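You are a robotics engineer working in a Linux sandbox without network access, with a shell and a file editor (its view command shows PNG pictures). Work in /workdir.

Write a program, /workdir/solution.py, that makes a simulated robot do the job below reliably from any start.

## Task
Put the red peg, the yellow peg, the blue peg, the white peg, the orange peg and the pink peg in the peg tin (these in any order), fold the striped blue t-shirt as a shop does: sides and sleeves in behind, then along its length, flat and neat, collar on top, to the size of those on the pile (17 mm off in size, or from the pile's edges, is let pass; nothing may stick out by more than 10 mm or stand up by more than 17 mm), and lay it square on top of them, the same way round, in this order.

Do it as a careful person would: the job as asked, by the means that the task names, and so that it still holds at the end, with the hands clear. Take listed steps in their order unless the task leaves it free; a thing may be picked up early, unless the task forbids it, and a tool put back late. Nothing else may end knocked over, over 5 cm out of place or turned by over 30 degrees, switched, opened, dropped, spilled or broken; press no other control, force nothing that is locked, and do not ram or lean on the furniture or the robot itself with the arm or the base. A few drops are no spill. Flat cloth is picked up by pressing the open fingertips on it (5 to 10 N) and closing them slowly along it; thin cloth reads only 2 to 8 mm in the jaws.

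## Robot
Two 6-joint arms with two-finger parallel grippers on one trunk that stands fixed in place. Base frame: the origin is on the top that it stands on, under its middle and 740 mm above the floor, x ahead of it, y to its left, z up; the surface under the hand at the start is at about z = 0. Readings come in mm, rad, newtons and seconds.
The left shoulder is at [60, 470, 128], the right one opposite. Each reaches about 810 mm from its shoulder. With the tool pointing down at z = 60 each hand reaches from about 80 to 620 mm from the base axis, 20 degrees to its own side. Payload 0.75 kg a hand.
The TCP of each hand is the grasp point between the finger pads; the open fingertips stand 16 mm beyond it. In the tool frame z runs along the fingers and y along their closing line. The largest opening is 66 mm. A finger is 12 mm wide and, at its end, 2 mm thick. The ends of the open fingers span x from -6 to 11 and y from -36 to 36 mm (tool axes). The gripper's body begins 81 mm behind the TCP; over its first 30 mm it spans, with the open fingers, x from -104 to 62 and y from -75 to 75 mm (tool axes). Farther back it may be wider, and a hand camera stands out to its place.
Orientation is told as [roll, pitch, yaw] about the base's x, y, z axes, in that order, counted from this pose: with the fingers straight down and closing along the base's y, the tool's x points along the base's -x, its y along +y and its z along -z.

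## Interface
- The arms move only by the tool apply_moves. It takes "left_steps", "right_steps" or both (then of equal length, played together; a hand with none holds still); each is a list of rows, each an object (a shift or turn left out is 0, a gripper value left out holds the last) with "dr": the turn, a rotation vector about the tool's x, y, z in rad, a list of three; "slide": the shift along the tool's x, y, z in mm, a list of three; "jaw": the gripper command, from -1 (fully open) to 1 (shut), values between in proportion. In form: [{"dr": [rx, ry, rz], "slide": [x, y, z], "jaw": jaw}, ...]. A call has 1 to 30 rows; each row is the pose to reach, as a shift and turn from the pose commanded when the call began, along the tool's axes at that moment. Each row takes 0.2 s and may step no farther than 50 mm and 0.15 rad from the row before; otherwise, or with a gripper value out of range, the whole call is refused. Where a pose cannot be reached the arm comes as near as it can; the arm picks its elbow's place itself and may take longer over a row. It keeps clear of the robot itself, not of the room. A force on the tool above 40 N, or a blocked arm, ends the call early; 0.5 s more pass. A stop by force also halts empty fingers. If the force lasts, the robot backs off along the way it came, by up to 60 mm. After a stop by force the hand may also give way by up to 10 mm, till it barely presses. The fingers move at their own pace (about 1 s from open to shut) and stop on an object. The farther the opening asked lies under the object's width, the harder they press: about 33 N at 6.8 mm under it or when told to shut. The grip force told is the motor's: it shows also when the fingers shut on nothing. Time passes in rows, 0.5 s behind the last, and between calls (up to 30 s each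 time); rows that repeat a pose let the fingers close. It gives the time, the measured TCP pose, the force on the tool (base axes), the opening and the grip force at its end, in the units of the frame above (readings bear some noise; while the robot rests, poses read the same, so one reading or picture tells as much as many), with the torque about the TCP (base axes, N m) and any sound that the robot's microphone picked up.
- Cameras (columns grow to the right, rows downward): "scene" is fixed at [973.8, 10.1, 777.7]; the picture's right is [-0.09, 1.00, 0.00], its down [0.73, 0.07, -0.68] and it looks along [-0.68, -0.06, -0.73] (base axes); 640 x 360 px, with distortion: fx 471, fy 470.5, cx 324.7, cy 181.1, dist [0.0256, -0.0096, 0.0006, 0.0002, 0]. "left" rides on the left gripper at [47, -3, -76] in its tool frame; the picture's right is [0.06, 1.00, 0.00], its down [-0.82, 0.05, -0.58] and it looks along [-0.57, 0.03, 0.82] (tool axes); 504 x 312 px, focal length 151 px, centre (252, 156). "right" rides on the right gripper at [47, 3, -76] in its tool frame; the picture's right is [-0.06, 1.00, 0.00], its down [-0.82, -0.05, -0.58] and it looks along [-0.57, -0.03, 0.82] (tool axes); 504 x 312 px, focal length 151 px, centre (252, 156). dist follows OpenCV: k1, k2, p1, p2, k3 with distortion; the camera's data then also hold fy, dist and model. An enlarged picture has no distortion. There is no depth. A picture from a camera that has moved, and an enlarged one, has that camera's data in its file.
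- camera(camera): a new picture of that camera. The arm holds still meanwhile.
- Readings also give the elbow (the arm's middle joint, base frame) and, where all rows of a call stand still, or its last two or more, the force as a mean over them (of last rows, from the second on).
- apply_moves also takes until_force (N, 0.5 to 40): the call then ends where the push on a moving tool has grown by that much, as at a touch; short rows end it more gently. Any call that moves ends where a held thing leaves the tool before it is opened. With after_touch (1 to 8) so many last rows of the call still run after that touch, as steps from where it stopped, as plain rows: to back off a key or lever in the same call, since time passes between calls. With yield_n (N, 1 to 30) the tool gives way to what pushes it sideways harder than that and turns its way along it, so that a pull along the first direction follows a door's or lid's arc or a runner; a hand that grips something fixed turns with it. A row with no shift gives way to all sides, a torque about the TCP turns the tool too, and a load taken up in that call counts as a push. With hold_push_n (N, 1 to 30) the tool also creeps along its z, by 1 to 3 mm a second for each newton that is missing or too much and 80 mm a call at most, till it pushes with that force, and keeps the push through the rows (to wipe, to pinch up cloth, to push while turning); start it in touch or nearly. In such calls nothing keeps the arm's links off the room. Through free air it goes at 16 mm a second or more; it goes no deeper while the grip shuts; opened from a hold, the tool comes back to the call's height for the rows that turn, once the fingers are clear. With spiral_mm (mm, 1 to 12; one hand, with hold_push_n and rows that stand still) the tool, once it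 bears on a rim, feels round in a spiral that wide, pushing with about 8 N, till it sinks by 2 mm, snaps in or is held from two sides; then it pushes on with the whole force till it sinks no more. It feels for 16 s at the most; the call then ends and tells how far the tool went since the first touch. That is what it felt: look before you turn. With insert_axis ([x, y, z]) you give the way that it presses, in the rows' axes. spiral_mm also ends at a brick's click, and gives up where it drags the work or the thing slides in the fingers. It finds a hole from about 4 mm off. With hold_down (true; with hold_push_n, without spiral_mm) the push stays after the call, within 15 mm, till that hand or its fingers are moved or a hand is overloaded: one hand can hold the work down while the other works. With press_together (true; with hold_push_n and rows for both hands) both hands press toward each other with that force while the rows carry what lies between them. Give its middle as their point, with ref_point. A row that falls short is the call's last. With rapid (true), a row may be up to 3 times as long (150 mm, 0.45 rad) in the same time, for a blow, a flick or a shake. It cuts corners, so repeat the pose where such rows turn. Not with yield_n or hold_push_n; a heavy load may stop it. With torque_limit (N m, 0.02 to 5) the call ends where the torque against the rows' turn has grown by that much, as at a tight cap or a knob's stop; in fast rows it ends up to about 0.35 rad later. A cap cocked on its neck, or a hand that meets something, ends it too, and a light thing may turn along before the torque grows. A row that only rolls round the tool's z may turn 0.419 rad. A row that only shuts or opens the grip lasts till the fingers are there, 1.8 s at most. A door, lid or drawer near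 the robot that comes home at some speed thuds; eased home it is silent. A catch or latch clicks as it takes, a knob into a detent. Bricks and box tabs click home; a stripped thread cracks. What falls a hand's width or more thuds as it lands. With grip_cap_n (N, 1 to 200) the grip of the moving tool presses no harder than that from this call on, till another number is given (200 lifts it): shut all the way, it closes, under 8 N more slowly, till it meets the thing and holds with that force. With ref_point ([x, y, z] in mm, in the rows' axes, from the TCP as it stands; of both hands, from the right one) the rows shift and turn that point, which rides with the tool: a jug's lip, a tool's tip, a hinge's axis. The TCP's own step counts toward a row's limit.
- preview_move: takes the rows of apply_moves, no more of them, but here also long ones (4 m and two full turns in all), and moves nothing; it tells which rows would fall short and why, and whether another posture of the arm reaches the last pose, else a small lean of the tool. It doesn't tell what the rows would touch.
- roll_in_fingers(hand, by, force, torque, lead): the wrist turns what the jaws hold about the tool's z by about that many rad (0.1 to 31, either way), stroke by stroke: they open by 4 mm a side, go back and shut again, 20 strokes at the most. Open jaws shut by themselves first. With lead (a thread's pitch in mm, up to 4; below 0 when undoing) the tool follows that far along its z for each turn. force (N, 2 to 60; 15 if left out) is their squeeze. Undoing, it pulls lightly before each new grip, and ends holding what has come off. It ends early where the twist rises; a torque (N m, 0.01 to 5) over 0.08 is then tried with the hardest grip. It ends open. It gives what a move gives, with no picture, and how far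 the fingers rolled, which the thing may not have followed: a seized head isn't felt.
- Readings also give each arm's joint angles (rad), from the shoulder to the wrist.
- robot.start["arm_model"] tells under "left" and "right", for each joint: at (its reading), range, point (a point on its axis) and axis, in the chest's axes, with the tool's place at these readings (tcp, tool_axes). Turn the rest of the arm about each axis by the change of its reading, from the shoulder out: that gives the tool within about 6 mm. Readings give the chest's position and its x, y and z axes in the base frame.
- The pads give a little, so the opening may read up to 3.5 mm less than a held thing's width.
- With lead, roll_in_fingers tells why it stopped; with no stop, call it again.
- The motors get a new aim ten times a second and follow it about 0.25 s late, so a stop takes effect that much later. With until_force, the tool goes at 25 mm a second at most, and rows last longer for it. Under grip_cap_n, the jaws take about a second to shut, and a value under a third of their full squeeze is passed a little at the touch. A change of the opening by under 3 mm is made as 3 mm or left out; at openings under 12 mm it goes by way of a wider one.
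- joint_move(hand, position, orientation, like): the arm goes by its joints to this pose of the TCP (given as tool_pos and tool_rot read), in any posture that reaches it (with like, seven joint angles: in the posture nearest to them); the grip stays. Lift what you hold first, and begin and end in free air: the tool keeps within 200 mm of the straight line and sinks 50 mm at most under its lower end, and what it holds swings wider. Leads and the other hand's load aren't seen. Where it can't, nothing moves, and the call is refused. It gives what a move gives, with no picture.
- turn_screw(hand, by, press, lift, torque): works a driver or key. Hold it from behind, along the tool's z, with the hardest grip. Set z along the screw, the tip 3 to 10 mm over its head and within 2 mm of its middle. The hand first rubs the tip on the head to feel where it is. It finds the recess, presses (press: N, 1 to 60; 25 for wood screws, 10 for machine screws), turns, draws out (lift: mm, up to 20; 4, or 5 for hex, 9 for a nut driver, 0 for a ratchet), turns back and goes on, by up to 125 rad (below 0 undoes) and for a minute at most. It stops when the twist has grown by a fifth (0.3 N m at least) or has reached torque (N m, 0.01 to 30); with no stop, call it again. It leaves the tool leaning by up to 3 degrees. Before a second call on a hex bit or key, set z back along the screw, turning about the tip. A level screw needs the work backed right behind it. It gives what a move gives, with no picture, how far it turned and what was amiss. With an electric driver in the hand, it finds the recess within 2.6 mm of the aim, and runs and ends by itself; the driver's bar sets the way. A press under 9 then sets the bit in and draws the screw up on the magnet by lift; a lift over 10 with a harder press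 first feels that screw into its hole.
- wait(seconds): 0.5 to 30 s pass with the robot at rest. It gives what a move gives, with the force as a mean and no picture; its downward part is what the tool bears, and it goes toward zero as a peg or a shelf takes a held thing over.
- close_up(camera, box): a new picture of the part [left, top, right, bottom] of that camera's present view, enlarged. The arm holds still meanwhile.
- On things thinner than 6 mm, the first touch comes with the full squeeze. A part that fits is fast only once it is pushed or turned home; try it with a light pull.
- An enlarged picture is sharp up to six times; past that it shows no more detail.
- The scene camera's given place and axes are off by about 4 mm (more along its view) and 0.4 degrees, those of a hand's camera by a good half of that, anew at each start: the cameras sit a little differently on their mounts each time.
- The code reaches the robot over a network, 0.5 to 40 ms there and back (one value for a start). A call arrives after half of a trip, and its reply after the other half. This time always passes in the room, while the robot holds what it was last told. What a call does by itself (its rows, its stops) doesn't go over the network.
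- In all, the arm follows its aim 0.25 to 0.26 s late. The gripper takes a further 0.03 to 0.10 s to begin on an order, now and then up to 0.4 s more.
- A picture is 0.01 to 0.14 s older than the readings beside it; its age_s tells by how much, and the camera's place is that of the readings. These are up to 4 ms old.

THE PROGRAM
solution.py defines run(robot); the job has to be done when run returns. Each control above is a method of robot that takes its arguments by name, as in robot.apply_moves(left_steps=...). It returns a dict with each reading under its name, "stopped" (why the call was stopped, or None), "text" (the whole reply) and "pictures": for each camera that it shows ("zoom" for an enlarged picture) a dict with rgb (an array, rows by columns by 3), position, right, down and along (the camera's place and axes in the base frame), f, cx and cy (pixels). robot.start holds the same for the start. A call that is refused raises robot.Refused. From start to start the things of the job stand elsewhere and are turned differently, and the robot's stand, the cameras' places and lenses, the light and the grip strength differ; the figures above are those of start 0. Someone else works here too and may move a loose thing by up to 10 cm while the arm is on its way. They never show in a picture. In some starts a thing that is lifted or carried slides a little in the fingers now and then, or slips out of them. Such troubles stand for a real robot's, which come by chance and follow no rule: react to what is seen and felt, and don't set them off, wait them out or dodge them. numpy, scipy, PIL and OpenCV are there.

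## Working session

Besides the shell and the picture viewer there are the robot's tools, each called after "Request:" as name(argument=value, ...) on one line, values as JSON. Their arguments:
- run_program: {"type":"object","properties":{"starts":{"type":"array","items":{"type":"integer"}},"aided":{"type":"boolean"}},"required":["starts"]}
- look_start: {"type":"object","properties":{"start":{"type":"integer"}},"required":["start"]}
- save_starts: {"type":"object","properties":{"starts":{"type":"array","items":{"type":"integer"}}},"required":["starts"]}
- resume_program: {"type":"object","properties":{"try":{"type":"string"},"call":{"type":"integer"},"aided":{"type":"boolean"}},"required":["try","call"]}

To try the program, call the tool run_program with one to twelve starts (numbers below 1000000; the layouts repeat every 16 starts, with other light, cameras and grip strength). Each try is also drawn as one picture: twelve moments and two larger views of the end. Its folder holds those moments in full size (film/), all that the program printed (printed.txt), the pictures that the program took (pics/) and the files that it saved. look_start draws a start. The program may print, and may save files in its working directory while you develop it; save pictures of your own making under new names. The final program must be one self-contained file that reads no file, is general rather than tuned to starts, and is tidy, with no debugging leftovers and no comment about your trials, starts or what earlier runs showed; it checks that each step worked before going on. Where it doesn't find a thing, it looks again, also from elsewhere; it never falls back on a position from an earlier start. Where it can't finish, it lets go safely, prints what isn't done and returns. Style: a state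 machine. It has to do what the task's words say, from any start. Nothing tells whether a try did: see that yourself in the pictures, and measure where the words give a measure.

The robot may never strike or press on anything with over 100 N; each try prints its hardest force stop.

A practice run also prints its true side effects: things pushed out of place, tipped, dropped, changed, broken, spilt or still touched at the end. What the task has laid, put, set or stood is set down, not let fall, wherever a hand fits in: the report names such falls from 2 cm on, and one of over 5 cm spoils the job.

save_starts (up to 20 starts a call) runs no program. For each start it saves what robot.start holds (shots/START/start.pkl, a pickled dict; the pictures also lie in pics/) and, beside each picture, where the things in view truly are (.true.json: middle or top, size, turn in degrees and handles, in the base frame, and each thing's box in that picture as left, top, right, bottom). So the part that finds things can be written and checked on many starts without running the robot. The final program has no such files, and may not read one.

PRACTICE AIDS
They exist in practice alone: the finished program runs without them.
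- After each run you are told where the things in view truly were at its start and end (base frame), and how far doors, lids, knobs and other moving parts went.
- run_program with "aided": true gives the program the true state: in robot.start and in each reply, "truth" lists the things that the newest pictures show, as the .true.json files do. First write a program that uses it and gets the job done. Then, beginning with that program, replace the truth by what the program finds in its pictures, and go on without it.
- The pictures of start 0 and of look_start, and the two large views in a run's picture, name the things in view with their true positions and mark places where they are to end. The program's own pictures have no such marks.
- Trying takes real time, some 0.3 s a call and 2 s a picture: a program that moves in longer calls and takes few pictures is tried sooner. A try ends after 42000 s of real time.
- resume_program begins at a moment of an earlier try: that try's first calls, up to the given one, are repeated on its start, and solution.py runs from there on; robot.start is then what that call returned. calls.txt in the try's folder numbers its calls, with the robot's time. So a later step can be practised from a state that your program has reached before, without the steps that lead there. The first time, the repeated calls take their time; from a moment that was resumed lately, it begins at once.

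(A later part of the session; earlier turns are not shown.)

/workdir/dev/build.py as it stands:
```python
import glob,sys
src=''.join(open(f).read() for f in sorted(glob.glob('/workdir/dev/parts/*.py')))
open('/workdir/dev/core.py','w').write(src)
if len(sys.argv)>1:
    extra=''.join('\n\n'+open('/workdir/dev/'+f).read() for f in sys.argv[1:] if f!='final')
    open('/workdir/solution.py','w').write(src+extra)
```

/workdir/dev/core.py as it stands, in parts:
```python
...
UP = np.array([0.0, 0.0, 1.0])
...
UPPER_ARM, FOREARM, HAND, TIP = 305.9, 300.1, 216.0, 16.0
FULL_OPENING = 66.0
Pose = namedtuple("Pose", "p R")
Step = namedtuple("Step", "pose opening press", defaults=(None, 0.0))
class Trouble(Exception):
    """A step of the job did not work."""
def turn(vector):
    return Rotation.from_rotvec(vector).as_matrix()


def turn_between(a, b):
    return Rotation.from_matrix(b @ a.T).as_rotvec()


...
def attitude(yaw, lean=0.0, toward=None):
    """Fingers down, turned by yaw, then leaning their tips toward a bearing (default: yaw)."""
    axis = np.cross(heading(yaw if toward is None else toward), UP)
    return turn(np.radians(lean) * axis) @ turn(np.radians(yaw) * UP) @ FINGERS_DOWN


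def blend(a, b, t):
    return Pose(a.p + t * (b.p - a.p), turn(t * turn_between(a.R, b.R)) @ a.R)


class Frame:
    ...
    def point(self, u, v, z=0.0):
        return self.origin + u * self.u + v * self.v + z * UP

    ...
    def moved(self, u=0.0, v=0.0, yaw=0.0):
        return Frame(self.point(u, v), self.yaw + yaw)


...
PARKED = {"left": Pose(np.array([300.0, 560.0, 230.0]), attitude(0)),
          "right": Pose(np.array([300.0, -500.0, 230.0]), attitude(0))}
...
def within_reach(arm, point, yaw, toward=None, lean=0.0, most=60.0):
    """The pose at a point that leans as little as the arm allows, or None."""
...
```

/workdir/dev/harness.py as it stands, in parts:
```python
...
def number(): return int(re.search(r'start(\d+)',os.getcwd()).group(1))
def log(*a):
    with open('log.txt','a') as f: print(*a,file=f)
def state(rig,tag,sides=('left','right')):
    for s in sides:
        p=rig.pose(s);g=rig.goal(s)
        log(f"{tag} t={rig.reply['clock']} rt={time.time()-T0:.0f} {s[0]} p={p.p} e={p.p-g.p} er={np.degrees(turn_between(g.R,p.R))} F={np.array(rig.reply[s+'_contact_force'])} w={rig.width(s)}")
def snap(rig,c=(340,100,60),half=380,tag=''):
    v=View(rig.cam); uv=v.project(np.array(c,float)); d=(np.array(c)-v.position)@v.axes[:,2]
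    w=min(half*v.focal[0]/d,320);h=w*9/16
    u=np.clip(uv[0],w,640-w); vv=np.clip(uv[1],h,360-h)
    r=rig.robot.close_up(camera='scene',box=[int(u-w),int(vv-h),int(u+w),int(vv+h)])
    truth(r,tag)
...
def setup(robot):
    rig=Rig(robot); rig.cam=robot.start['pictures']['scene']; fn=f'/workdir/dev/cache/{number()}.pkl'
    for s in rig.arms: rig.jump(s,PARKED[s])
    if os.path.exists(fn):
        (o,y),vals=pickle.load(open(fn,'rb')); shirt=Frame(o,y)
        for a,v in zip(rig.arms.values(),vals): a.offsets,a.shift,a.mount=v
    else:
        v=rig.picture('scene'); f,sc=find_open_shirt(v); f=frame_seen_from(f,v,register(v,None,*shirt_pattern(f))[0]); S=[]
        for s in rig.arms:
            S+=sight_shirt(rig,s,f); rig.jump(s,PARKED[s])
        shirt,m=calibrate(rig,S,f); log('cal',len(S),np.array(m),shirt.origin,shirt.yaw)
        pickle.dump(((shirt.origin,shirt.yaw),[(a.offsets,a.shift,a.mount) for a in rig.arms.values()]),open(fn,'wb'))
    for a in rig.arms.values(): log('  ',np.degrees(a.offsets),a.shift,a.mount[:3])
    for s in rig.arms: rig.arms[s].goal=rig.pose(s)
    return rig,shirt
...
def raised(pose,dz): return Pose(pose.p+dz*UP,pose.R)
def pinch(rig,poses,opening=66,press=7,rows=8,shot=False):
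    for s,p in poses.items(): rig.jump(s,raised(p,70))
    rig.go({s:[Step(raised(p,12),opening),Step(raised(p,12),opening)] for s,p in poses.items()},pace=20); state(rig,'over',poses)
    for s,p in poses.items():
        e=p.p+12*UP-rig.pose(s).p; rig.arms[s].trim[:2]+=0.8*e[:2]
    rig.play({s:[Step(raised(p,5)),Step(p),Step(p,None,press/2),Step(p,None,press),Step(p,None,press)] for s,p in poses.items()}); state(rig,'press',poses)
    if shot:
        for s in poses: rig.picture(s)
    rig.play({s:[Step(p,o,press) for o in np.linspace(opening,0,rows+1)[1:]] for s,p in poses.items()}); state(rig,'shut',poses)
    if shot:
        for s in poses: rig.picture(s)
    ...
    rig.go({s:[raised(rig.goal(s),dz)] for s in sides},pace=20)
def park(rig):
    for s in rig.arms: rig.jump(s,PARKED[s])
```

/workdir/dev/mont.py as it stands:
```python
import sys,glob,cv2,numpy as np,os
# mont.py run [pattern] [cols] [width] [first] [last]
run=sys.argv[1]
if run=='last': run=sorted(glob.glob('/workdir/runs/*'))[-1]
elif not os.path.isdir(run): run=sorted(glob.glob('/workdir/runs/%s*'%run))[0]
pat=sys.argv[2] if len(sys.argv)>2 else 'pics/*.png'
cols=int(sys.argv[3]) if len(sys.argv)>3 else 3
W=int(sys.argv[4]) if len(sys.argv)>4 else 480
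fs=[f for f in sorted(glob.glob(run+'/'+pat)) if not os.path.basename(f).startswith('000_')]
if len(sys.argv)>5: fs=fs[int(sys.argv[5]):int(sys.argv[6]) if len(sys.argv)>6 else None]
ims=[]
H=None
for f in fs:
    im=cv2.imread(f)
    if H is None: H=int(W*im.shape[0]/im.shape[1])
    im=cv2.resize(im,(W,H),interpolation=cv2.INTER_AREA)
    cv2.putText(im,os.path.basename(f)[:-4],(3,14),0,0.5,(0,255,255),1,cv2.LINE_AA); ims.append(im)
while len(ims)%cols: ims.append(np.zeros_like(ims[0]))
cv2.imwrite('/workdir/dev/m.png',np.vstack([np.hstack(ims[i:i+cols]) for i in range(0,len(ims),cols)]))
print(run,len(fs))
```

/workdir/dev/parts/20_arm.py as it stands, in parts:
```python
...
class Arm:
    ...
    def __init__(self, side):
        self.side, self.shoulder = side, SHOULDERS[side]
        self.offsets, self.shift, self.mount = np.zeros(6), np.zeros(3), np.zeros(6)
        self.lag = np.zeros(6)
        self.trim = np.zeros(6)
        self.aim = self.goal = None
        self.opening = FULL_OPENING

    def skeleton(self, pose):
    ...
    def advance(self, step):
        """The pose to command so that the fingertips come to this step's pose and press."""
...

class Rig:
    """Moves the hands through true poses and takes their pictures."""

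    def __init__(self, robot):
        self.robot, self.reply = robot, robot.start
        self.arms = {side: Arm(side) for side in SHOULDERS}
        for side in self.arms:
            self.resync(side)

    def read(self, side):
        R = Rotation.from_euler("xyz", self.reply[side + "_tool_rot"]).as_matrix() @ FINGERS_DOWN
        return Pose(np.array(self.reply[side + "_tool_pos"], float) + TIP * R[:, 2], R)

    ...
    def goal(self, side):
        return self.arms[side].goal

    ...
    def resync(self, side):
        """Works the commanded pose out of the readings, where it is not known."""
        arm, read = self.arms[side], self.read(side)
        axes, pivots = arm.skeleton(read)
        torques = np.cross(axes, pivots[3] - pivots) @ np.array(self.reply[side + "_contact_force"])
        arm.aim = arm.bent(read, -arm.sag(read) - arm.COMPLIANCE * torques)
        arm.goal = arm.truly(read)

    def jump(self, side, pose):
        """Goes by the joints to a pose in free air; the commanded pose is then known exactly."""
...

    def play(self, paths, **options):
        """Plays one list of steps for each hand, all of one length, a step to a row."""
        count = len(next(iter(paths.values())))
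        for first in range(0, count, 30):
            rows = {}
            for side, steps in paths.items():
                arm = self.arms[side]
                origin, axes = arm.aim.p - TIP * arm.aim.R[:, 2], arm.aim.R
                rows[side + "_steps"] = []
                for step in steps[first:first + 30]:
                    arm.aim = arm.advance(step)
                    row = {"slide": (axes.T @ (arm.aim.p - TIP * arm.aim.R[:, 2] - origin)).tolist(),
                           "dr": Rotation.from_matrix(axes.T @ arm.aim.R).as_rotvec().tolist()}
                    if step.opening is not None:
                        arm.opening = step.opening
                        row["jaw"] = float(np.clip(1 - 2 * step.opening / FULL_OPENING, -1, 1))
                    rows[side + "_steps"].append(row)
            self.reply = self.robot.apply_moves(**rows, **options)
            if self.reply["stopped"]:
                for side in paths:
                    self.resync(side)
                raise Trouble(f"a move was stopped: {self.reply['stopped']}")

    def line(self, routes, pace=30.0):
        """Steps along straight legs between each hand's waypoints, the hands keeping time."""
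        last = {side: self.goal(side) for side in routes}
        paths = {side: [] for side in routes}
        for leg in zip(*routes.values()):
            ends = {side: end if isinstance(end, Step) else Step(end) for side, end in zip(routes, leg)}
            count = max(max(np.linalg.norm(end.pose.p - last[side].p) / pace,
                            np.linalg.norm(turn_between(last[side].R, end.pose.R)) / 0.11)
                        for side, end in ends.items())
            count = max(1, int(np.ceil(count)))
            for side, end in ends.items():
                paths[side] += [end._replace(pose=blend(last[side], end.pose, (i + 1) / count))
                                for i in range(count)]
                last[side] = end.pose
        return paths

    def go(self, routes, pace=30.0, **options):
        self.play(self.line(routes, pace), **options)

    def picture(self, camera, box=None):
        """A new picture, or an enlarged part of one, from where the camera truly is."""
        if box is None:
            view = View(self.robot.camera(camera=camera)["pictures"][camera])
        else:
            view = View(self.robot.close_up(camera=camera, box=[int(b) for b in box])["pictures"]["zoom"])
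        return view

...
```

View /workdir/dev/m0.png

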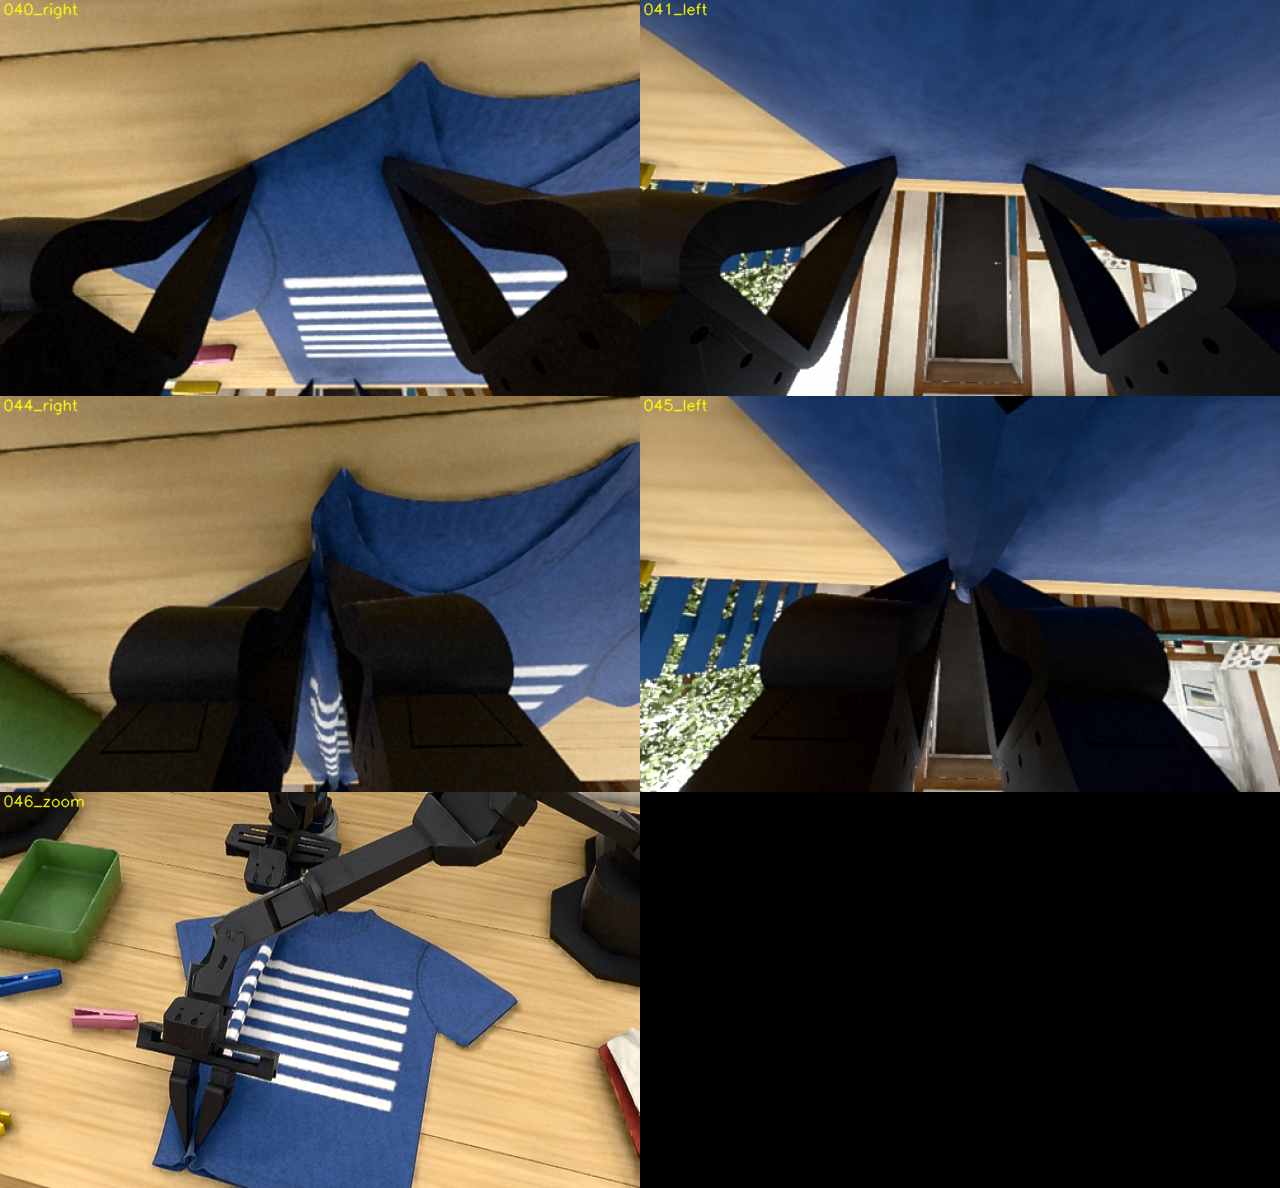

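View /workdir/dev/m.png

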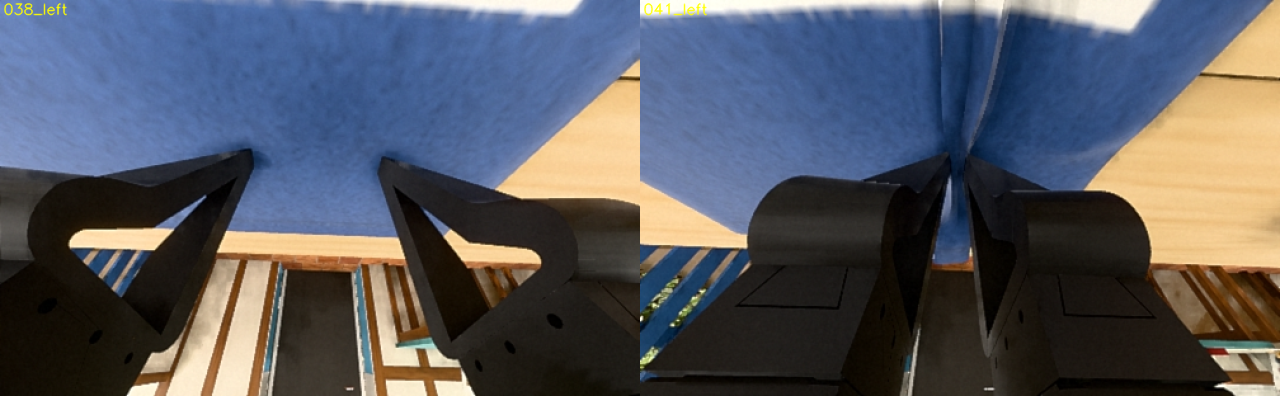

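```bash
cd /workdir/dev; python3 - <<'EOF'
s=open('parts/20_arm.py').read()
a=s.index('    def play(self'); b=s.index('    def line(self')
new='''    def play(self, paths, **options):
        """Plays one list of steps for each hand, all of one length, a step to a row where it fits."""
        tool = lambda aim: Pose(aim.p - TIP * aim.R[:, 2], aim.R)
        arms = [self.arms[side] for side in paths]
        rows = [[(tool(arm.aim), None) for arm in arms]]
        for steps in zip(*paths.values()):
            before = [pose for pose, _ in rows[-1]]
            for arm, step in zip(arms, steps):
                arm.aim = arm.advance(step)
            count = int(max(max(np.linalg.norm(tool(arm.aim).p - pose.p) / 48,
                                np.linalg.norm(turn_between(pose.R, arm.aim.R)) / 0.14)
                            for arm, pose in zip(arms, before))) + 1
            rows += [[(blend(pose, tool(arm.aim), (i + 1) / count), step.opening)
                      for arm, pose, step in zip(arms, before, steps)] for i in range(count)]
        for first in range(0, len(rows) - 1, 30):
            origins, *batch = rows[first:first + 31]
            steps = {side + "_steps": [as_row(origins[i][0], *row[i]) for row in batch]
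                     for i, side in enumerate(paths)}
            self.reply = self.robot.apply_moves(**steps, **options)
            if self.reply["stopped"]:
                for side in paths:
                    self.resync(side)
                raise Trouble(f"a move was stopped: {self.reply['stopped']}")

'''
s=s[:a]+new+s[b:]
s=s.replace('''class Rig:''','''def as_row(origin, pose, opening):
    row = {"slide": (origin.R.T @ (pose.p - origin.p)).tolist(),
           "dr": Rotation.from_matrix(origin.R.T @ pose.R).as_rotvec().tolist()}
    if opening is not None:
        row["jaw"] = float(np.clip(1 - 2 * opening / FULL_OPENING, -1, 1))
    return row


class Rig:''')
s=s.replace("        self.opening = FULL_OPENING\n","")
open('parts/20_arm.py','w').write(s)
h=open('harness.py').read()
h=h.replace("fn=f'/workdir/dev/cache/{number()}.pkl'","fn=f'/workdir/dev/cache/{number()%16}.pkl'")
a=h.index('def pinch(');b=h.index('def park')
h=h[:a]+'''def travel(rig,s,p):
    try: rig.jump(s,p)
    except rig.robot.Refused as e:
        log('jump refused',s,str(e)[:100]); rig.go({s:[p]},pace=45)
def pinch(rig,poses,opening=66,press=7,rows=8,shot=False,wiggle=1.0):
    for s,p in poses.items(): travel(rig,s,raised(p,70))
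    rig.go({s:[Step(raised(p,12),opening),Step(raised(p,12),opening)] for s,p in poses.items()},pace=20); state(rig,'over',poses)
    for s,p in poses.items():
        e=p.p+12*UP-rig.pose(s).p; rig.arms[s].trim[:2]+=0.8*e[:2]
    rig.play({s:[Step(raised(p,5)),Step(p),Step(p,None,press/2),Step(p,None,press),Step(p,None,press)] for s,p in poses.items()}); state(rig,'press',poses)
    if shot:
        for s in poses: rig.picture(s)
    rig.play({s:[Step(p,o,press+wiggle*(i%2-0.5)) for i,o in enumerate(np.linspace(opening,0,rows+1)[1:])]+[Step(p,None,press/2)] for s,p in poses.items()}); state(rig,'shut',poses)
    if shot:
        for s in poses: rig.picture(s)
def release(rig,sides,opening=66,dz=80):
    rig.play({s:[Step(rig.goal(s),opening)] for s in sides})
    rig.go({s:[raised(rig.goal(s),dz)] for s in sides},pace=20)
'''+'''def park(rig):
    for s in rig.arms: travel(rig,s,PARKED[s])
'''
open('harness.py','w').write(h)
EOF
python3 build.py
cat > /workdir/solution.py <<'EOF'
import sys; sys.path.insert(0,'/workdir/dev')
from harness import *
def fold_under(rig,shirt,sg,opening=66,extra=0,rows=8,swap=False,top=165,rel=30):
    L,R=rig.arms['left'],rig.arms['right']; v=sg*95; y=shirt.yaw
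    def poses(dv,z,roll=0):
        a=shirt.point(-395,v-sg*dv,z); b=shirt.point(-25,v-sg*dv,z)
        if swap:
            h=Pose(b,turn(np.radians(-sg*roll)*shirt.u)@attitude(y,48-roll*0.6)); return {'left':within_reach(L,a,y),'right':h}
        h=within_reach(L,b,y,y,lean=20)
        if sg>0: h=Pose(b,turn(np.radians(-sg*roll)*shirt.u)@h.R)
        return {'right':within_reach(R,a,y),'left':h}
    P=poses(0,3)
    pinch(rig,P,opening,rows=rows); snap(rig)
    def path(*w): 
        Q=[poses(*a) for a in w]; return {s:[q[s] for q in Q] for s in P}
    rig.go(path((0,12),(50,80)),pace=25); snap(rig)
    rig.go(path((100,top-15),(115,top,20)),pace=25); state(rig,'top'); snap(rig)
    rig.go(path((110,115,30),(50,55,40)),pace=25); snap(rig)
    rig.go(path((20,25,40),(10-extra,14,40)),pace=25); state(rig,'laid'); snap(rig)
    release(rig,P,rel); park(rig); snap(rig)
def flip(rig,shirt):
    L,R=rig.arms['left'],rig.arms['right']; y=shirt.origin[1]
    def poses(x,z):
        return {'left':within_reach(L,np.array([x,y+120,z]),-90,-90),'right':within_reach(R,np.array([x,y-120,z]),90,90)}
    def path(*w): 
        Q=[poses(*a) for a in w]; return {s:[q[s] for q in Q] for s in Q[0]}
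    x0=shirt.point(-385,0)[0]
    pinch(rig,poses(x0,3),50); snap(rig)
    rig.go(path((x0,100),(x0,250)),pace=30); snap(rig,half=500)
    rig.go(path((160,400)),pace=30); state(rig,'top'); snap(rig,(300,100,200),half=500)
    rig.go(path((190,350),(350,200)),pace=30); snap(rig,half=500)
    rig.go(path((470,80),(550,15)),pace=30); state(rig,'laid'); snap(rig)
    release(rig,rig.arms); park(rig); snap(rig)
def onehand(rig,shirt):
    p=within_reach(rig.arms['left'],shirt.point(-260,95,3),0); pinch(rig,{'left':p},66,rows=1)
    for dv,z in ((30,60),(70,120),(100,180)):
        rig.go({'left':[Pose(shirt.point(-260,95-dv,z),p.R)]},pace=25); snap(rig)
    R=turn(np.radians(-45)*shirt.u)@p.R
    for dv,z in ((100,120),(50,60),(-30,14)):
        rig.go({'left':[Pose(shirt.point(-260,95-dv,z),R)]},pace=25); snap(rig)
    release(rig,['left'],30); park(rig); snap(rig)
def run(robot):
    rig,shirt=setup(robot); n=number()
    if n==12:
        fold_under(rig,shirt,-1,66,60); fold_under(rig,shirt.moved(0,-55),1,66,30)
    if n==44:
        fold_under(rig,shirt,-1,40,60,rows=5); fold_under(rig,shirt.moved(0,-55),1,40,30,rows=5)
    if n==60: fold_under(rig,shirt,-1,50,60,rows=6,swap=True)
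    if n==28: flip(rig,shirt)
    if n==76: onehand(rig,shirt)
EOF
```

```text
(no output)
```

Request:
run_program(starts=[12,28,44,60,76], aided=true)

```text
start 12: the program crashed; ended at 18 s after 14 calls; force stops 0; side effects: wl tee is still touched; picture: runs/008_start12/film.png
truly, at the start (base frame, mm): peg middle [578.0, -381.0, 8.0], turned 97.0 degrees; tin top [244.0, -294.0, 4.0], turned 93.0 degrees; peg middle [569.0, -241.0, 8.0], turned -92.0 degrees; peg middle [377.0, -272.0, 8.0], turned 120.0 degrees; peg middle [512.0, -274.0, 8.0], turned 120.0 degrees; peg middle [462.0, -386.0, 8.0], turned -113.0 degrees; peg middle [406.0, -155.0, 8.0], turned 101.0 degrees; striped blue t-shirt middle [334.0, 100.0, 2.0], its own corners (two of the hem, then the upper outer ends) [[565.0, -67.0, 2.0], [566.0, 266.0, 2.0], [219.0, 352.0, 3.0], [219.0, -152.0, 3.0]], the middle of its top edge [131.0, 100.0, 2.0], 100% lying open; folded cream t-shirt middle [354.0, 540.0, 31.0], turned 106.0 degrees; peg tin middle [244.0, -294.0, 25.0], turned 93.0 degrees; folded red t-shirt middle [345.0, 529.0, 10.0], turned 104.0 degrees
truly, at the end (base frame, mm): peg middle [578.0, -381.0, 8.0], turned 97.0 degrees; tin top [244.0, -294.0, 4.0], turned 93.0 degrees; peg middle [569.0, -241.0, 8.0], turned -92.0 degrees; peg middle [377.0, -272.0, 8.0], turned 120.0 degrees; peg middle [512.0, -274.0, 8.0], turned 120.0 degrees; peg middle [462.0, -386.0, 8.0], turned -113.0 degrees; peg middle [406.0, -155.0, 8.0], turned 101.0 degrees; striped blue t-shirt middle [334.0, 117.0, 17.0], its own corners (two of the hem, then the upper outer ends) [[565.0, 45.0, 12.0], [565.0, 236.0, 2.0], [217.0, 320.0, 2.0], [229.0, 96.0, 1.0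]], the middle of its top edge [134.0, 102.0, 19.0], 61% lying open; peg tin middle [244.0, -294.0, 25.0], turned 93.0 degrees
Traceback (most recent call last):
  File "solution.py", line 45, in run
    fold_under(rig,shirt,-1,66,60); fold_under(rig,shirt.moved(0,-55),1,66,30)
    ~~~~~~~~~~^^^^^^^^^^^^^^^^^^^^
  File "solution.py", line 19, in fold_under
    rig.go(path((20,25,40),(10-extra,14,40)),pace=25); state(rig,'laid'); snap(rig)
    ~~~~~~^^^^^^^^^^^^^^^^^^^^^^^^^^^^^^^^^^^^^^^^^^^
  File "/workdir/dev/core.py", line 255, in go
    self.play(self.line(routes, pace), **options)
              ~~~~~~~~~^^^^^^^^^^^^^^
  File "/workdir/dev/core.py", line 244, in line
    count = max(max(np.linalg.norm(end.pose.p - last[side].p) / pace,
  File "/workdir/dev/core.py", line 244, in <genexpr>
    count = max(max(np.linalg.norm(end.pose.p - last[side].p) / pace,
                                   ^^^^^^^^^^
AttributeError: 'NoneType' object has no attribute 'p'

start 28: the program ran to its end; ended at 30 s after 21 calls; force stops 0; side effects: none; picture: runs/008_start28/film.png
truly, at the start (base frame, mm): peg middle [578.0, -381.0, 8.0], turned 97.0 degrees; tin top [244.0, -294.0, 4.0], turned 93.0 degrees; peg middle [569.0, -241.0, 8.0], turned -92.0 degrees; peg middle [377.0, -272.0, 8.0], turned 120.0 degrees; peg middle [512.0, -274.0, 8.0], turned 120.0 degrees; peg middle [462.0, -386.0, 8.0], turned -113.0 degrees; peg middle [406.0, -155.0, 8.0], turned 101.0 degrees; striped blue t-shirt middle [334.0, 100.0, 2.0], its own corners (two of the hem, then the upper outer ends) [[565.0, -67.0, 2.0], [566.0, 266.0, 2.0], [219.0, 352.0, 3.0], [219.0, -152.0, 3.0]], the middle of its top edge [131.0, 100.0, 2.0], 100% lying open; folded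 cream t-shirt middle [354.0, 540.0, 31.0], turned 106.0 degrees; folded red t-shirt middle [345.0, 529.0, 10.0], turned 104.0 degrees; peg tin middle [244.0, -294.0, 25.0], turned 93.0 degrees
truly, at the end (base frame, mm): peg middle [578.0, -381.0, 8.0], turned 97.0 degrees; tin top [244.0, -294.0, 4.0], turned 93.0 degrees; peg middle [569.0, -241.0, 8.0], turned -92.0 degrees; peg middle [377.0, -272.0, 8.0], turned 120.0 degrees; peg middle [512.0, -274.0, 8.0], turned 120.0 degrees; peg middle [462.0, -386.0, 8.0], turned -113.0 degrees; peg middle [406.0, -155.0, 8.0], turned 101.0 degrees; striped blue t-shirt middle [418.0, 99.0, 8.0], its own corners (two of the hem, then the upper outer ends) [[275.0, -11.0, 3.0], [227.0, 251.0, 2.0], [490.0, 279.0, 1.0], [446.0, -73.0, 3.0]], the middle of its top edge [517.0, 96.0, 8.0], 76% lying open; folded cream t-shirt middle [354.0, 540.0, 31.0], turned 106.0 degrees; folded red t-shirt middle [345.0, 529.0, 10.0], turned 104.0 degrees; peg tin middle [244.0, -294.0, 25.0], turned 93.0 degrees

start 44: the program crashed; ended at 17 s after 14 calls; force stops 0; side effects: wl tee is still touched; picture: runs/008_start44/film.png
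truly, at the start (base frame, mm): peg middle [578.0, -381.0, 8.0], turned 97.0 degrees; tin top [244.0, -294.0, 4.0], turned 93.0 degrees; peg middle [569.0, -241.0, 8.0], turned -92.0 degrees; peg middle [377.0, -272.0, 8.0], turned 120.0 degrees; peg middle [512.0, -274.0, 8.0], turned 120.0 degrees; peg middle [462.0, -386.0, 8.0], turned -113.0 degrees; peg middle [406.0, -155.0, 8.0], turned 101.0 degrees; striped blue t-shirt middle [334.0, 100.0, 2.0], its own corners (two of the hem, then the upper outer ends) [[565.0, -67.0, 2.0], [566.0, 266.0, 2.0], [219.0, 352.0, 3.0], [219.0, -152.0, 3.0]], the middle of its top edge [131.0, 100.0, 2.0], 100% lying open; folded cream t-shirt middle [354.0, 540.0, 31.0], turned 106.0 degrees; folded red t-shirt middle [345.0, 529.0, 10.0], turned 104.0 degrees; peg tin middle [244.0, -294.0, 25.0], turned 93.0 degrees
truly, at the end (base frame, mm): peg middle [578.0, -381.0, 8.0], turned 97.0 degrees; tin top [244.0, -294.0, 4.0], turned 93.0 degrees; peg middle [569.0, -241.0, 8.0], turned -92.0 degrees; peg middle [377.0, -272.0, 8.0], turned 120.0 degrees; peg middle [512.0, -274.0, 8.0], turned 120.0 degrees; peg middle [462.0, -386.0, 8.0], turned -113.0 degrees; peg middle [406.0, -155.0, 8.0], turned 101.0 degrees; striped blue t-shirt middle [336.0, 125.0, 13.0], its own corners (two of the hem, then the upper outer ends) [[567.0, 54.0, 2.0], [566.0, 248.0, 3.0], [220.0, 334.0, 2.0], [231.0, 82.0, 1.0]], the middle of its top edge [137.0, 80.0, 2.0], 64% lying open; peg tin middle [244.0, -294.0, 25.0], turned 93.0 degrees
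Traceback (most recent call last):
  File "solution.py", line 47, in run
    fold_under(rig,shirt,-1,40,60,rows=5); fold_under(rig,shirt.moved(0,-55),1,40,30,rows=5)
    ~~~~~~~~~~^^^^^^^^^^^^^^^^^^^^^^^^^^^
  File "solution.py", line 19, in fold_under
    rig.go(path((20,25,40),(10-extra,14,40)),pace=25); state(rig,'laid'); snap(rig)
    ~~~~~~^^^^^^^^^^^^^^^^^^^^^^^^^^^^^^^^^^^^^^^^^^^
  File "/workdir/dev/core.py", line 255, in go
    self.play(self.line(routes, pace), **options)
              ~~~~~~~~~^^^^^^^^^^^^^^
  File "/workdir/dev/core.py", line 244, in line
    count = max(max(np.linalg.norm(end.pose.p - last[side].p) / pace,
  File "/workdir/dev/core.py", line 244, in <genexpr>
    count = max(max(np.linalg.norm(end.pose.p - last[side].p) / pace,
                                   ^^^^^^^^^^
AttributeError: 'NoneType' object has no attribute 'p'

start 60: the program crashed; ended at 17 s after 15 calls; force stops 1, the hardest at 40 N; side effects: wl tee is still touched; picture: runs/008_start60/film.png
truly, at the start (base frame, mm): peg middle [578.0, -381.0, 8.0], turned 97.0 degrees; tin top [244.0, -294.0, 4.0], turned 93.0 degrees; peg middle [569.0, -241.0, 8.0], turned -92.0 degrees; peg middle [377.0, -272.0, 8.0], turned 120.0 degrees; peg middle [512.0, -274.0, 8.0], turned 120.0 degrees; peg middle [462.0, -386.0, 8.0], turned -113.0 degrees; peg middle [406.0, -155.0, 8.0], turned 101.0 degrees; striped blue t-shirt middle [334.0, 100.0, 2.0], its own corners (two of the hem, then the upper outer ends) [[565.0, -67.0, 2.0], [566.0, 266.0, 2.0], [219.0, 352.0, 3.0], [219.0, -152.0, 3.0]], the middle of its top edge [131.0, 100.0, 2.0], 100% lying open; folded cream t-shirt middle [354.0, 540.0, 31.0], turned 106.0 degrees; folded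 red t-shirt middle [345.0, 529.0, 10.0], turned 104.0 degrees; peg tin middle [244.0, -294.0, 25.0], turned 93.0 degrees
truly, at the end (base frame, mm): peg middle [578.0, -381.0, 8.0], turned 97.0 degrees; peg middle [569.0, -241.0, 8.0], turned -92.0 degrees; peg middle [377.0, -272.0, 8.0], turned 120.0 degrees; peg middle [512.0, -274.0, 8.0], turned 120.0 degrees; peg middle [462.0, -386.0, 8.0], turned -113.0 degrees; peg middle [406.0, -155.0, 8.0], turned 101.0 degrees; striped blue t-shirt middle [348.0, 36.0, 5.0], its own corners (two of the hem, then the upper outer ends) [[575.0, -45.0, 1.0], [581.0, 173.0, 2.0], [234.0, 262.0, 2.0], [231.0, -110.0, 1.0]], the middle of its top edge [148.0, 12.0, 2.0], 78% lying open; peg tin middle [244.0, -294.0, 25.0], turned 93.0 degrees
Traceback (most recent call last):
  File "solution.py", line 48, in run
    if n==60: fold_under(rig,shirt,-1,50,60,rows=6,swap=True)
              ~~~~~~~~~~^^^^^^^^^^^^^^^^^^^^^^^^^^^^^^^^^^^^^
  File "solution.py", line 19, in fold_under
    rig.go(path((20,25,40),(10-extra,14,40)),pace=25); state(rig,'laid'); snap(rig)
    ~~~~~~^^^^^^^^^^^^^^^^^^^^^^^^^^^^^^^^^^^^^^^^^^^
  File "/workdir/dev/core.py", line 255, in go
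    self.play(self.line(routes, pace), **options)
    ~~~~~~~~~^^^^^^^^^^^^^^^^^^^^^^^^^^^^^^^^^^^^
  File "/workdir/dev/core.py", line 236, in play
    raise Trouble(f"a move was stopped: {self.reply['stopped']}")
core.Trouble: a move was stopped: stopped in row 3 (left hand): the force on the tool passed its limit at 40 N (the readings are from after the stop); the commanded pose is now the measured one

start 76: the program ran to its end; ended at 24 s after 23 calls; force stops 0; side effects: none; picture: runs/008_start76/film.png
truly, at the start (base frame, mm): peg middle [578.0, -381.0, 8.0], turned 97.0 degrees; tin top [244.0, -294.0, 4.0], turned 93.0 degrees; peg middle [569.0, -241.0, 8.0], turned -92.0 degrees; peg middle [377.0, -272.0, 8.0], turned 120.0 degrees; peg middle [512.0, -274.0, 8.0], turned 120.0 degrees; peg middle [462.0, -386.0, 8.0], turned -113.0 degrees; peg middle [406.0, -155.0, 8.0], turned 101.0 degrees; striped blue t-shirt middle [334.0, 100.0, 2.0], its own corners (two of the hem, then the upper outer ends) [[565.0, -67.0, 2.0], [566.0, 266.0, 2.0], [219.0, 352.0, 3.0], [219.0, -152.0, 3.0]], the middle of its top edge [131.0, 100.0, 2.0], 100% lying open; peg tin middle [244.0, -294.0, 25.0], turned 93.0 degrees
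truly, at the end (base frame, mm): peg middle [578.0, -381.0, 8.0], turned 97.0 degrees; tin top [244.0, -294.0, 4.0], turned 93.0 degrees; peg middle [569.0, -241.0, 8.0], turned -92.0 degrees; peg middle [377.0, -272.0, 8.0], turned 120.0 degrees; peg middle [512.0, -274.0, 8.0], turned 120.0 degrees; peg middle [462.0, -386.0, 8.0], turned -113.0 degrees; peg middle [406.0, -155.0, 8.0], turned 101.0 degrees; striped blue t-shirt middle [318.0, 105.0, 12.0], its own corners (two of the hem, then the upper outer ends) [[534.0, -24.0, 2.0], [364.0, 224.0, 4.0], [284.0, 124.0, 1.0], [216.0, -92.0, 2.0]], the middle of its top edge [202.0, 147.0, 2.0], 57% lying open; folded cream t-shirt middle [354.0, 540.0, 31.0], turned 106.0 degrees; folded red t-shirt middle [345.0, 529.0, 10.0], turned 104.0 degrees; peg tin middle [244.0, -294.0, 25.0], turned 93.0 degrees
```

```bash
cd /workdir; for s in 12 44 60 28 76; do echo == $s; cut -c1-200 runs/008_start$s/log.txt | grep -v '^   \['; done; python3 dev/mont.py 008_start12 'pics/*.png' 2 640; cp dev/m.png dev/m0.png;  python3 dev/mont.py 008_start44 'pics/*.png' 2 640
```

```text
== 12
over t=8.7 rt=26 r p=[171.2  10.3  11.7] e=[-0.1 -0.6 -3.3] er=[-0.2 -0.1 -0.1] F=[0.5 2.1 3.2] w=66.0
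over t=8.7 rt=26 l p=[538.3  11.3  15. ] e=[-3.1 -3.5 -0. ] er=[ 0.3 -0.3 -0.7] F=[ 1.7 -2.5  4.4] w=66.0
press t=10.3 rt=70 r p=[170.9  10.3   2.1] e=[-0.5 -0.7 -0.9] er=[-0.1 -0.  -0.1] F=[-0.4 -2.7 16.3] w=65.8
press t=10.3 rt=70 l p=[540.4  11.3   8.3] e=[-0.9 -3.5  5.3] er=[-0.1 -1.1 -1.1] F=[-1.4  0.3 15.6] w=66.0
shut t=12.8 rt=141 r p=[170.5  11.6   2.1] e=[-0.9  0.7 -0.9] er=[ 0.1  0.1 -0.1] F=[ 0.2 -2.7 10. ] w=7.5
shut t=12.8 rt=141 l p=[540.6  12.7   8.7] e=[-0.8 -2.   5.7] er=[ 0.2 -1.  -0.9] F=[ 2.1 -5.1 13.3] w=4.5
  T  top 23.0 open 0.9 own [[565, -32, 10], [567, 236, 2], [220, 324, 3], [211, -123, 3]] neck [132.0, 71.0, 2.0] 
  T  top 98.0 open 0.65 own [[565, 45, 33], [564, 236, 2], [217, 321, 2], [215, -23, 1]] neck [131.0, 78.0, 19.0] 
top t=16.2 rt=217 l p=[543.8 130.3 163.1] e=[ 3.7  0.6 -1.9] er=[-0.  -0.1 -0.3] F=[ 7.5 -7.8 -0.8] w=4.5
top t=16.2 rt=217 r p=[173.3 126.2 160.8] e=[ 3.2  0.3 -4.2] er=[-0.4 -0.1 -0.3] F=[ 2.   3.8 -3.8] w=4.5
  T  top 181.0 open 0.43 own [[567, 110, 120], [564, 236, 2], [217, 320, 2], [221, 114, 35]] neck [135.0, 132.0, 95.0] 
  T  top 71.0 open 0.61 own [[565, 45, 12], [565, 236, 2], [217, 320, 2], [229, 96, 1]] neck [134.0, 102.0, 19.0] 
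== 44
over t=8.3 rt=26 r p=[169.1   9.3  13. ] e=[-2.3 -1.6 -2. ] er=[-0.2  0.1  0. ] F=[0.7 2.4 4. ] w=40.0
over t=8.3 rt=26 l p=[538.1  10.9  15.3] e=[-3.2 -3.8  0.3] er=[ 0.2 -0.1 -0.7] F=[ 2.  -2.   3.4] w=40.0
press t=9.8 rt=69 r p=[169.4  10.8   2.1] e=[-1.9 -0.1 -0.9] er=[-0.3  0.   0. ] F=[-0.4 -4.2 16.2] w=39.8
press t=9.8 rt=69 l p=[540.3  11.2   8.3] e=[-1.1 -3.5  5.3] er=[-0.  -0.9 -1.2] F=[  5.5 -10.2  16.4] w=40.0
shut t=12.1 rt=136 r p=[169.6  11.8   2. ] e=[-1.7  0.8 -1. ] er=[-0.1  0.1 -0.1] F=[-0.8 -0.1 11.6] w=3.5
shut t=12.1 rt=136 l p=[540.7  12.    8.6] e=[-0.7 -2.7  5.6] er=[ 0.1 -1.  -1.1] F=[-4.7  4.7 12.4] w=4.3
  T  top 24.0 open 0.96 own [[563, -49, 4], [567, 249, 2], [220, 334, 2], [214, -136, 2]] neck [133.0, 81.0, 2.0] 
  T  top 91.0 open 0.7 own [[567, 45, 14], [567, 249, 2], [220, 334, 2], [227, -44, 1]] neck [133.0, 82.0, 4.0] 
top t=15.4 rt=214 l p=[542.7 131.6 162.4] e=[ 2.6  1.9 -2.6] er=[ 0.2  0.1 -0.1] F=[ 4.8 -4.7 -2.4] w=4.2
top t=15.4 rt=214 r p=[173.9 128.  161.3] e=[ 3.7  2.1 -3.7] er=[-0.3  0.1 -0. ] F=[ 2.5  5.8 -3.9] w=3.4
  T  top 174.0 open 0.47 own [[567, 107, 102], [567, 249, 2], [220, 334, 2], [223, 93, 20]] neck [136.0, 139.0, 81.0] 
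  T  top 66.0 open 0.64 own [[567, 54, 2], [566, 248, 3], [220, 334, 2], [231, 82, 1]] neck [137.0, 80.0, 2.0] 
== 60
over t=8.5 rt=26 l p=[169.7  12.8  13.4] e=[-1.6  1.8 -1.6] er=[ 0.4 -0.  -0.3] F=[ 0.6 -2.4  3.5] w=50.0
over t=8.5 rt=26 r p=[538.9  16.   15.2] e=[-2.5  1.2  0.2] er=[-0.4 -0.5  0.3] F=[0.  0.6 4.2] w=50.0
press t=10.1 rt=83 l p=[170.   10.7   2.5] e=[-1.4 -0.2 -0.5] er=[ 0.1 -0.  -0.4] F=[ 1.8 -5.7 17.1] w=49.8
press t=10.1 rt=83 r p=[540.3  18.5   9. ] e=[-1.   3.8  6. ] er=[-0.1 -1.1  0.8] F=[-2.3  0.3 18.8] w=49.8
shut t=12.0 rt=137 l p=[170.3  11.2   2.5] e=[-1.   0.3 -0.5] er=[ 0.1  0.  -0.3] F=[ 0.4 -5.6 14.1] w=4.0
shut t=12.0 rt=137 r p=[540.6  20.6   8.9] e=[-0.7  5.8  5.9] er=[-0.1 -1.3  1. ] F=[-5.3 -6.7  9.2] w=4.4
  T  top 26.0 open 0.94 own [[567, -36, 2], [564, 248, 2], [216, 329, 3], [216, -131, 3]] neck [132.0, 75.0, 2.0] 
  T  top 76.0 open 0.74 own [[571, 31, 10], [566, 248, 2], [218, 327, 2], [232, -63, 1]] neck [135.0, 74.0, 2.0] 
top t=14.3 rt=197 l p=[173.7  60.4  77.5] e=[  3.6 -65.5 -87.5] er=[ 0.5 -0.1  0.3] F=[  3.4 -11.6  -2.2] w=3.8
top t=14.3 rt=197 r p=[541.7  42.   53.6] e=[   1.6  -87.7 -111.4] er=[-19.4 -12.8  -1.8] F=[-1.6 -2.8  2.2] w=4.2
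  T  top 94.0 open 0.72 own [[566, 28, 2], [565, 245, 3], [218, 327, 2], [213, -38, 1]] neck [133.0, 81.0, 15.0] 
  T  top 28.0 open 0.78 own [[573, -32, 1], [584, 190, 2], [239, 290, 2], [228, -85, 1]] neck [146.0, 40.0, 2.0] 
== 28
over t=8.6 rt=24 l p=[178.6 230.4  13. ] e=[-1.7  0.4 -2. ] er=[ 0.3  0.5 -0.4] F=[1.9 0.3 3.4] w=50.2
over t=8.6 rt=24 r p=[179.5 -11.4  14. ] e=[-0.8 -1.4 -1. ] er=[-0.3 -0.2  0.2] F=[1.2 1.1 2.5] w=50.2
press t=10.1 rt=62 l p=[179.  230.3   0.7] e=[-1.4  0.3 -2.3] er=[ 0.3  0.3 -0.9] F=[ 1.8 -5.7 14.5] w=49.8
press t=10.1 rt=62 r p=[179.7 -10.8   1.5] e=[-0.6 -0.8 -1.5] er=[-0.2 -0.2  0.1] F=[ 0.2  5.  17.2] w=50.2
shut t=13.0 rt=143 l p=[181.2 231.    0.6] e=[ 0.9  1.  -2.4] er=[ 0.3  0.1 -0.2] F=[ 2.6 -1.7 11.2] w=3.3
shut t=13.0 rt=143 r p=[181.9 -11.2   1.8] e=[ 1.5 -1.2 -1.2] er=[-0.2 -0.2 -0.3] F=[ 2.3  6.  12.7] w=3.6
  T  top 25.0 open 0.97 own [[543, -69, 2], [546, 264, 2], [205, 349, 12], [196, -150, 4]] neck [145.0, 99.0, 2.0] 
  T  top 269.0 open 0.51 own [[380, -62, 2], [377, 270, 2], [168, 300, 184], [156, -81, 156]] neck [149.0, 101.0, 233.0] 
top t=17.5 rt=239 l p=[161.4 229.3 397.5] e=[ 1.4 -0.7 -2.5] er=[ 0.2  0.2 -0. ] F=[-1.8  7.  -9.8] w=3.3
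top t=17.5 rt=239 r p=[159.4  -7.9 400.9] e=[-0.6  2.1  0.9] er=[ 0.  -0.   0.2] F=[ 0.1  1.4 -4.4] w=3.6
  T  top 418.0 open 0.16 own [[202, 33, 35], [213, 224, 36], [161, 302, 329], [154, -74, 291]] neck [125.0, 100.0, 395.0] 
  T  top 219.0 open 0.42 own [[229, 0, 2], [224, 239, 5], [370, 295, 134], [338, -76, 99]] neck [319.0, 97.0, 183.0] 
laid t=22.7 rt=346 l p=[547.7 228.   13.8] e=[-2.3 -2.  -1.2] er=[-0.3  0.3 -0.3] F=[-14.5   5.4  -0.3] w=3.3
laid t=22.7 rt=346 r p=[549.4  -6.8  15.8] e=[-0.6  3.2  0.8] er=[-0.1  0.  -0.2] F=[-16.  -10.4   2.5] w=3.6
  T  top 47.0 open 0.75 own [[275, -10, 3], [227, 251, 1], [490, 279, 1], [451, -69, 3]] neck [516.0, 92.0, 28.0] 
  T  top 47.0 open 0.76 own [[275, -11, 3], [227, 251, 2], [490, 279, 1], [446, -73, 3]] neck [517.0, 96.0, 8.0] 
== 76
over t=7.0 rt=18 l p=[302.5 204.1  12.2] e=[-1.9  1.8 -2.8] er=[0.3 0.2 0. ] F=[ 1.5 -1.1  4. ] w=65.9
press t=8.6 rt=46 l p=[303.3 201.9   0.9] e=[-1.1 -0.4 -2.1] er=[ 0.2  0.4 -0.3] F=[ 0.4  0.9 16.5] w=65.9
shut t=10.0 rt=89 l p=[301.7 201.7   0.9] e=[-2.7 -0.6 -2.1] er=[ 0.3  0.4 -0.5] F=[-0.5 -0.4 11.1] w=7.8
  T  top 81.0 open 0.84 own [[549, -55, 2], [526, 274, 2], [309, 283, 1], [220, -124, 2]] neck [136.0, 130.0, 5.0] 
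  T  top 138.0 open 0.67 own [[550, -49, 2], [453, 254, 2], [322, 143, 1], [218, -123, 2]] neck [168.0, 121.0, 8.0] 
  T  top 198.0 open 0.53 own [[545, -21, 2], [351, 214, 2], [294, 108, 38], [206, -113, 2]] neck [220.0, 118.0, 39.0] 
  T  top 135.0 open 0.53 own [[545, -21, 2], [352, 214, 4], [287, 95, 1], [206, -113, 2]] neck [223.0, 118.0, 2.0] 
  T  top 78.0 open 0.54 own [[545, -21, 2], [352, 214, 4], [287, 94, 1], [206, -113, 2]] neck [220.0, 120.0, 2.0] 
  T  top 46.0 open 0.57 own [[534, -24, 2], [364, 224, 4], [284, 125, 1], [216, -92, 2]] neck [202.0, 148.0, 2.0] 
  T  top 48.0 open 0.57 own [[534, -24, 2], [364, 224, 4], [284, 124, 1], [216, -92, 2]] neck [202.0, 147.0, 2.0] 
/workdir/runs/008_start12 4
/workdir/runs/008_start44 4
```

View /workdir/dev/m0.png

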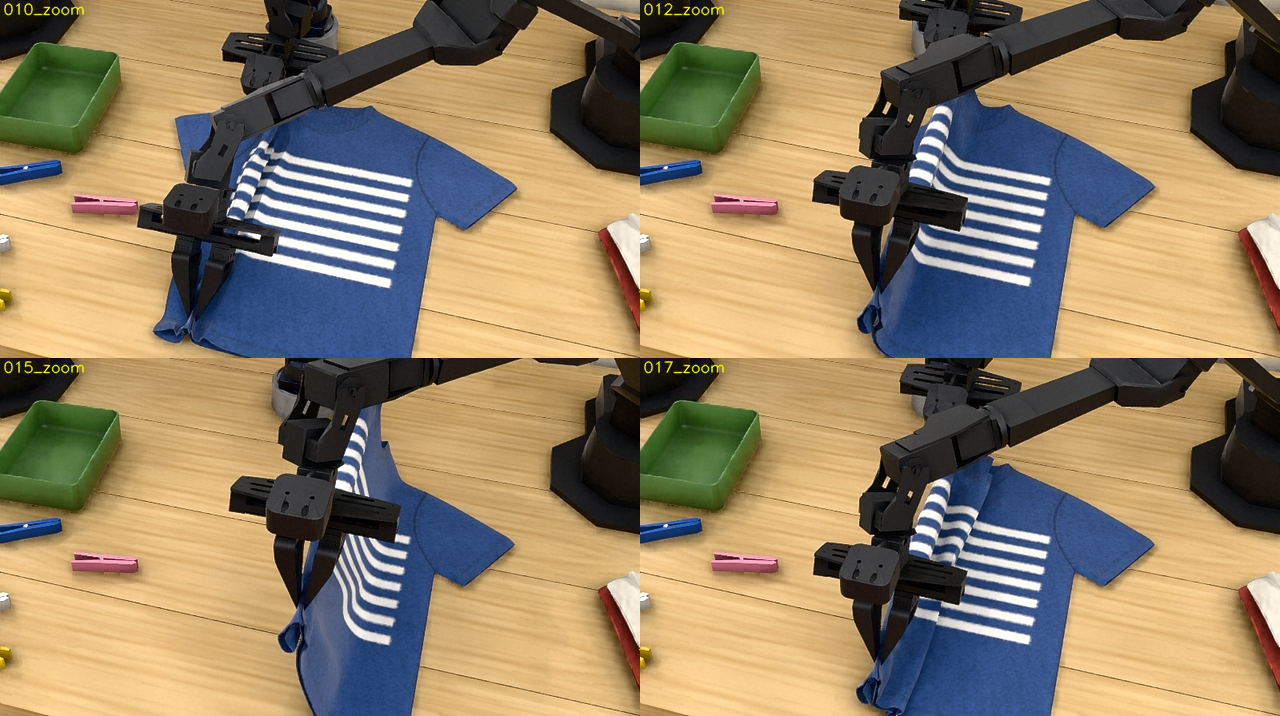

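View /workdir/dev/m.png

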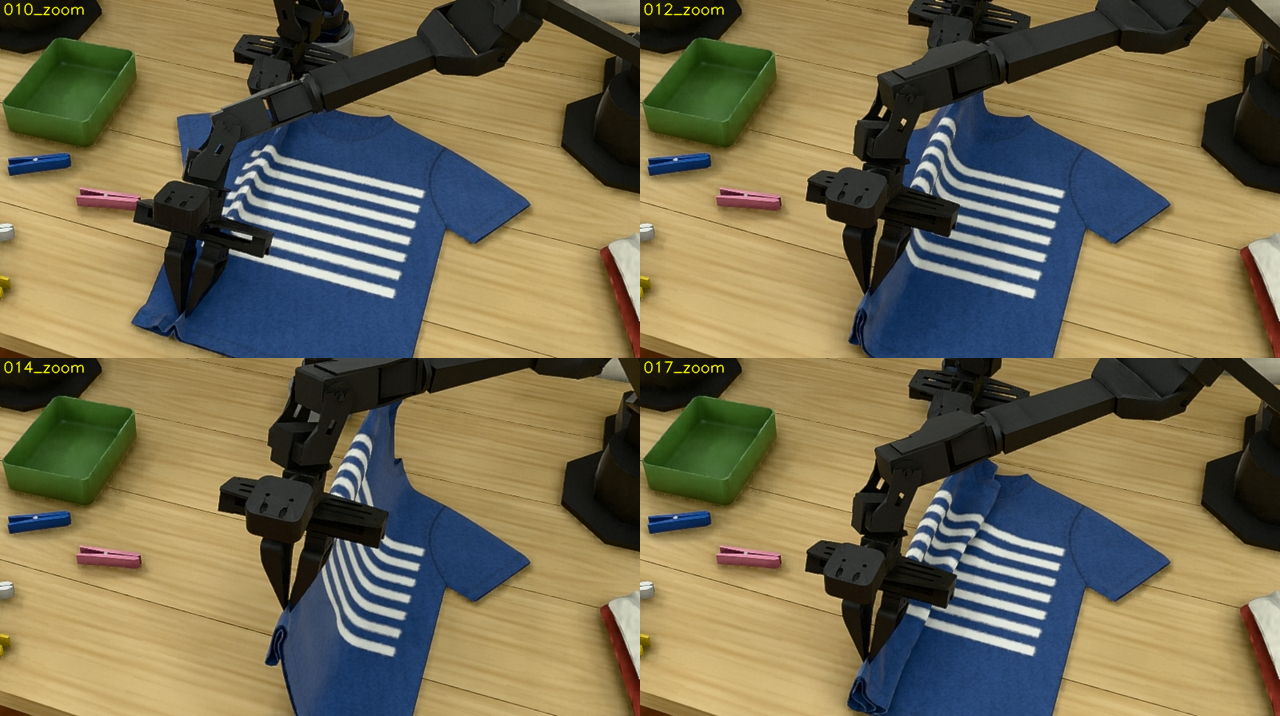

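```bash
cd /workdir; python3 dev/mont.py 008_start28 'pics/*.png' 3 480; cp dev/m.png dev/m0.png;  python3 dev/mont.py 008_start76 'pics/*.png' 3 480; cp dev/m.png dev/m1.png; python3 dev/mont.py 008_start60 'pics/*.png' 2 560
```

```text
/workdir/runs/008_start28 6
/workdir/runs/008_start76 7
/workdir/runs/008_start60 4
```

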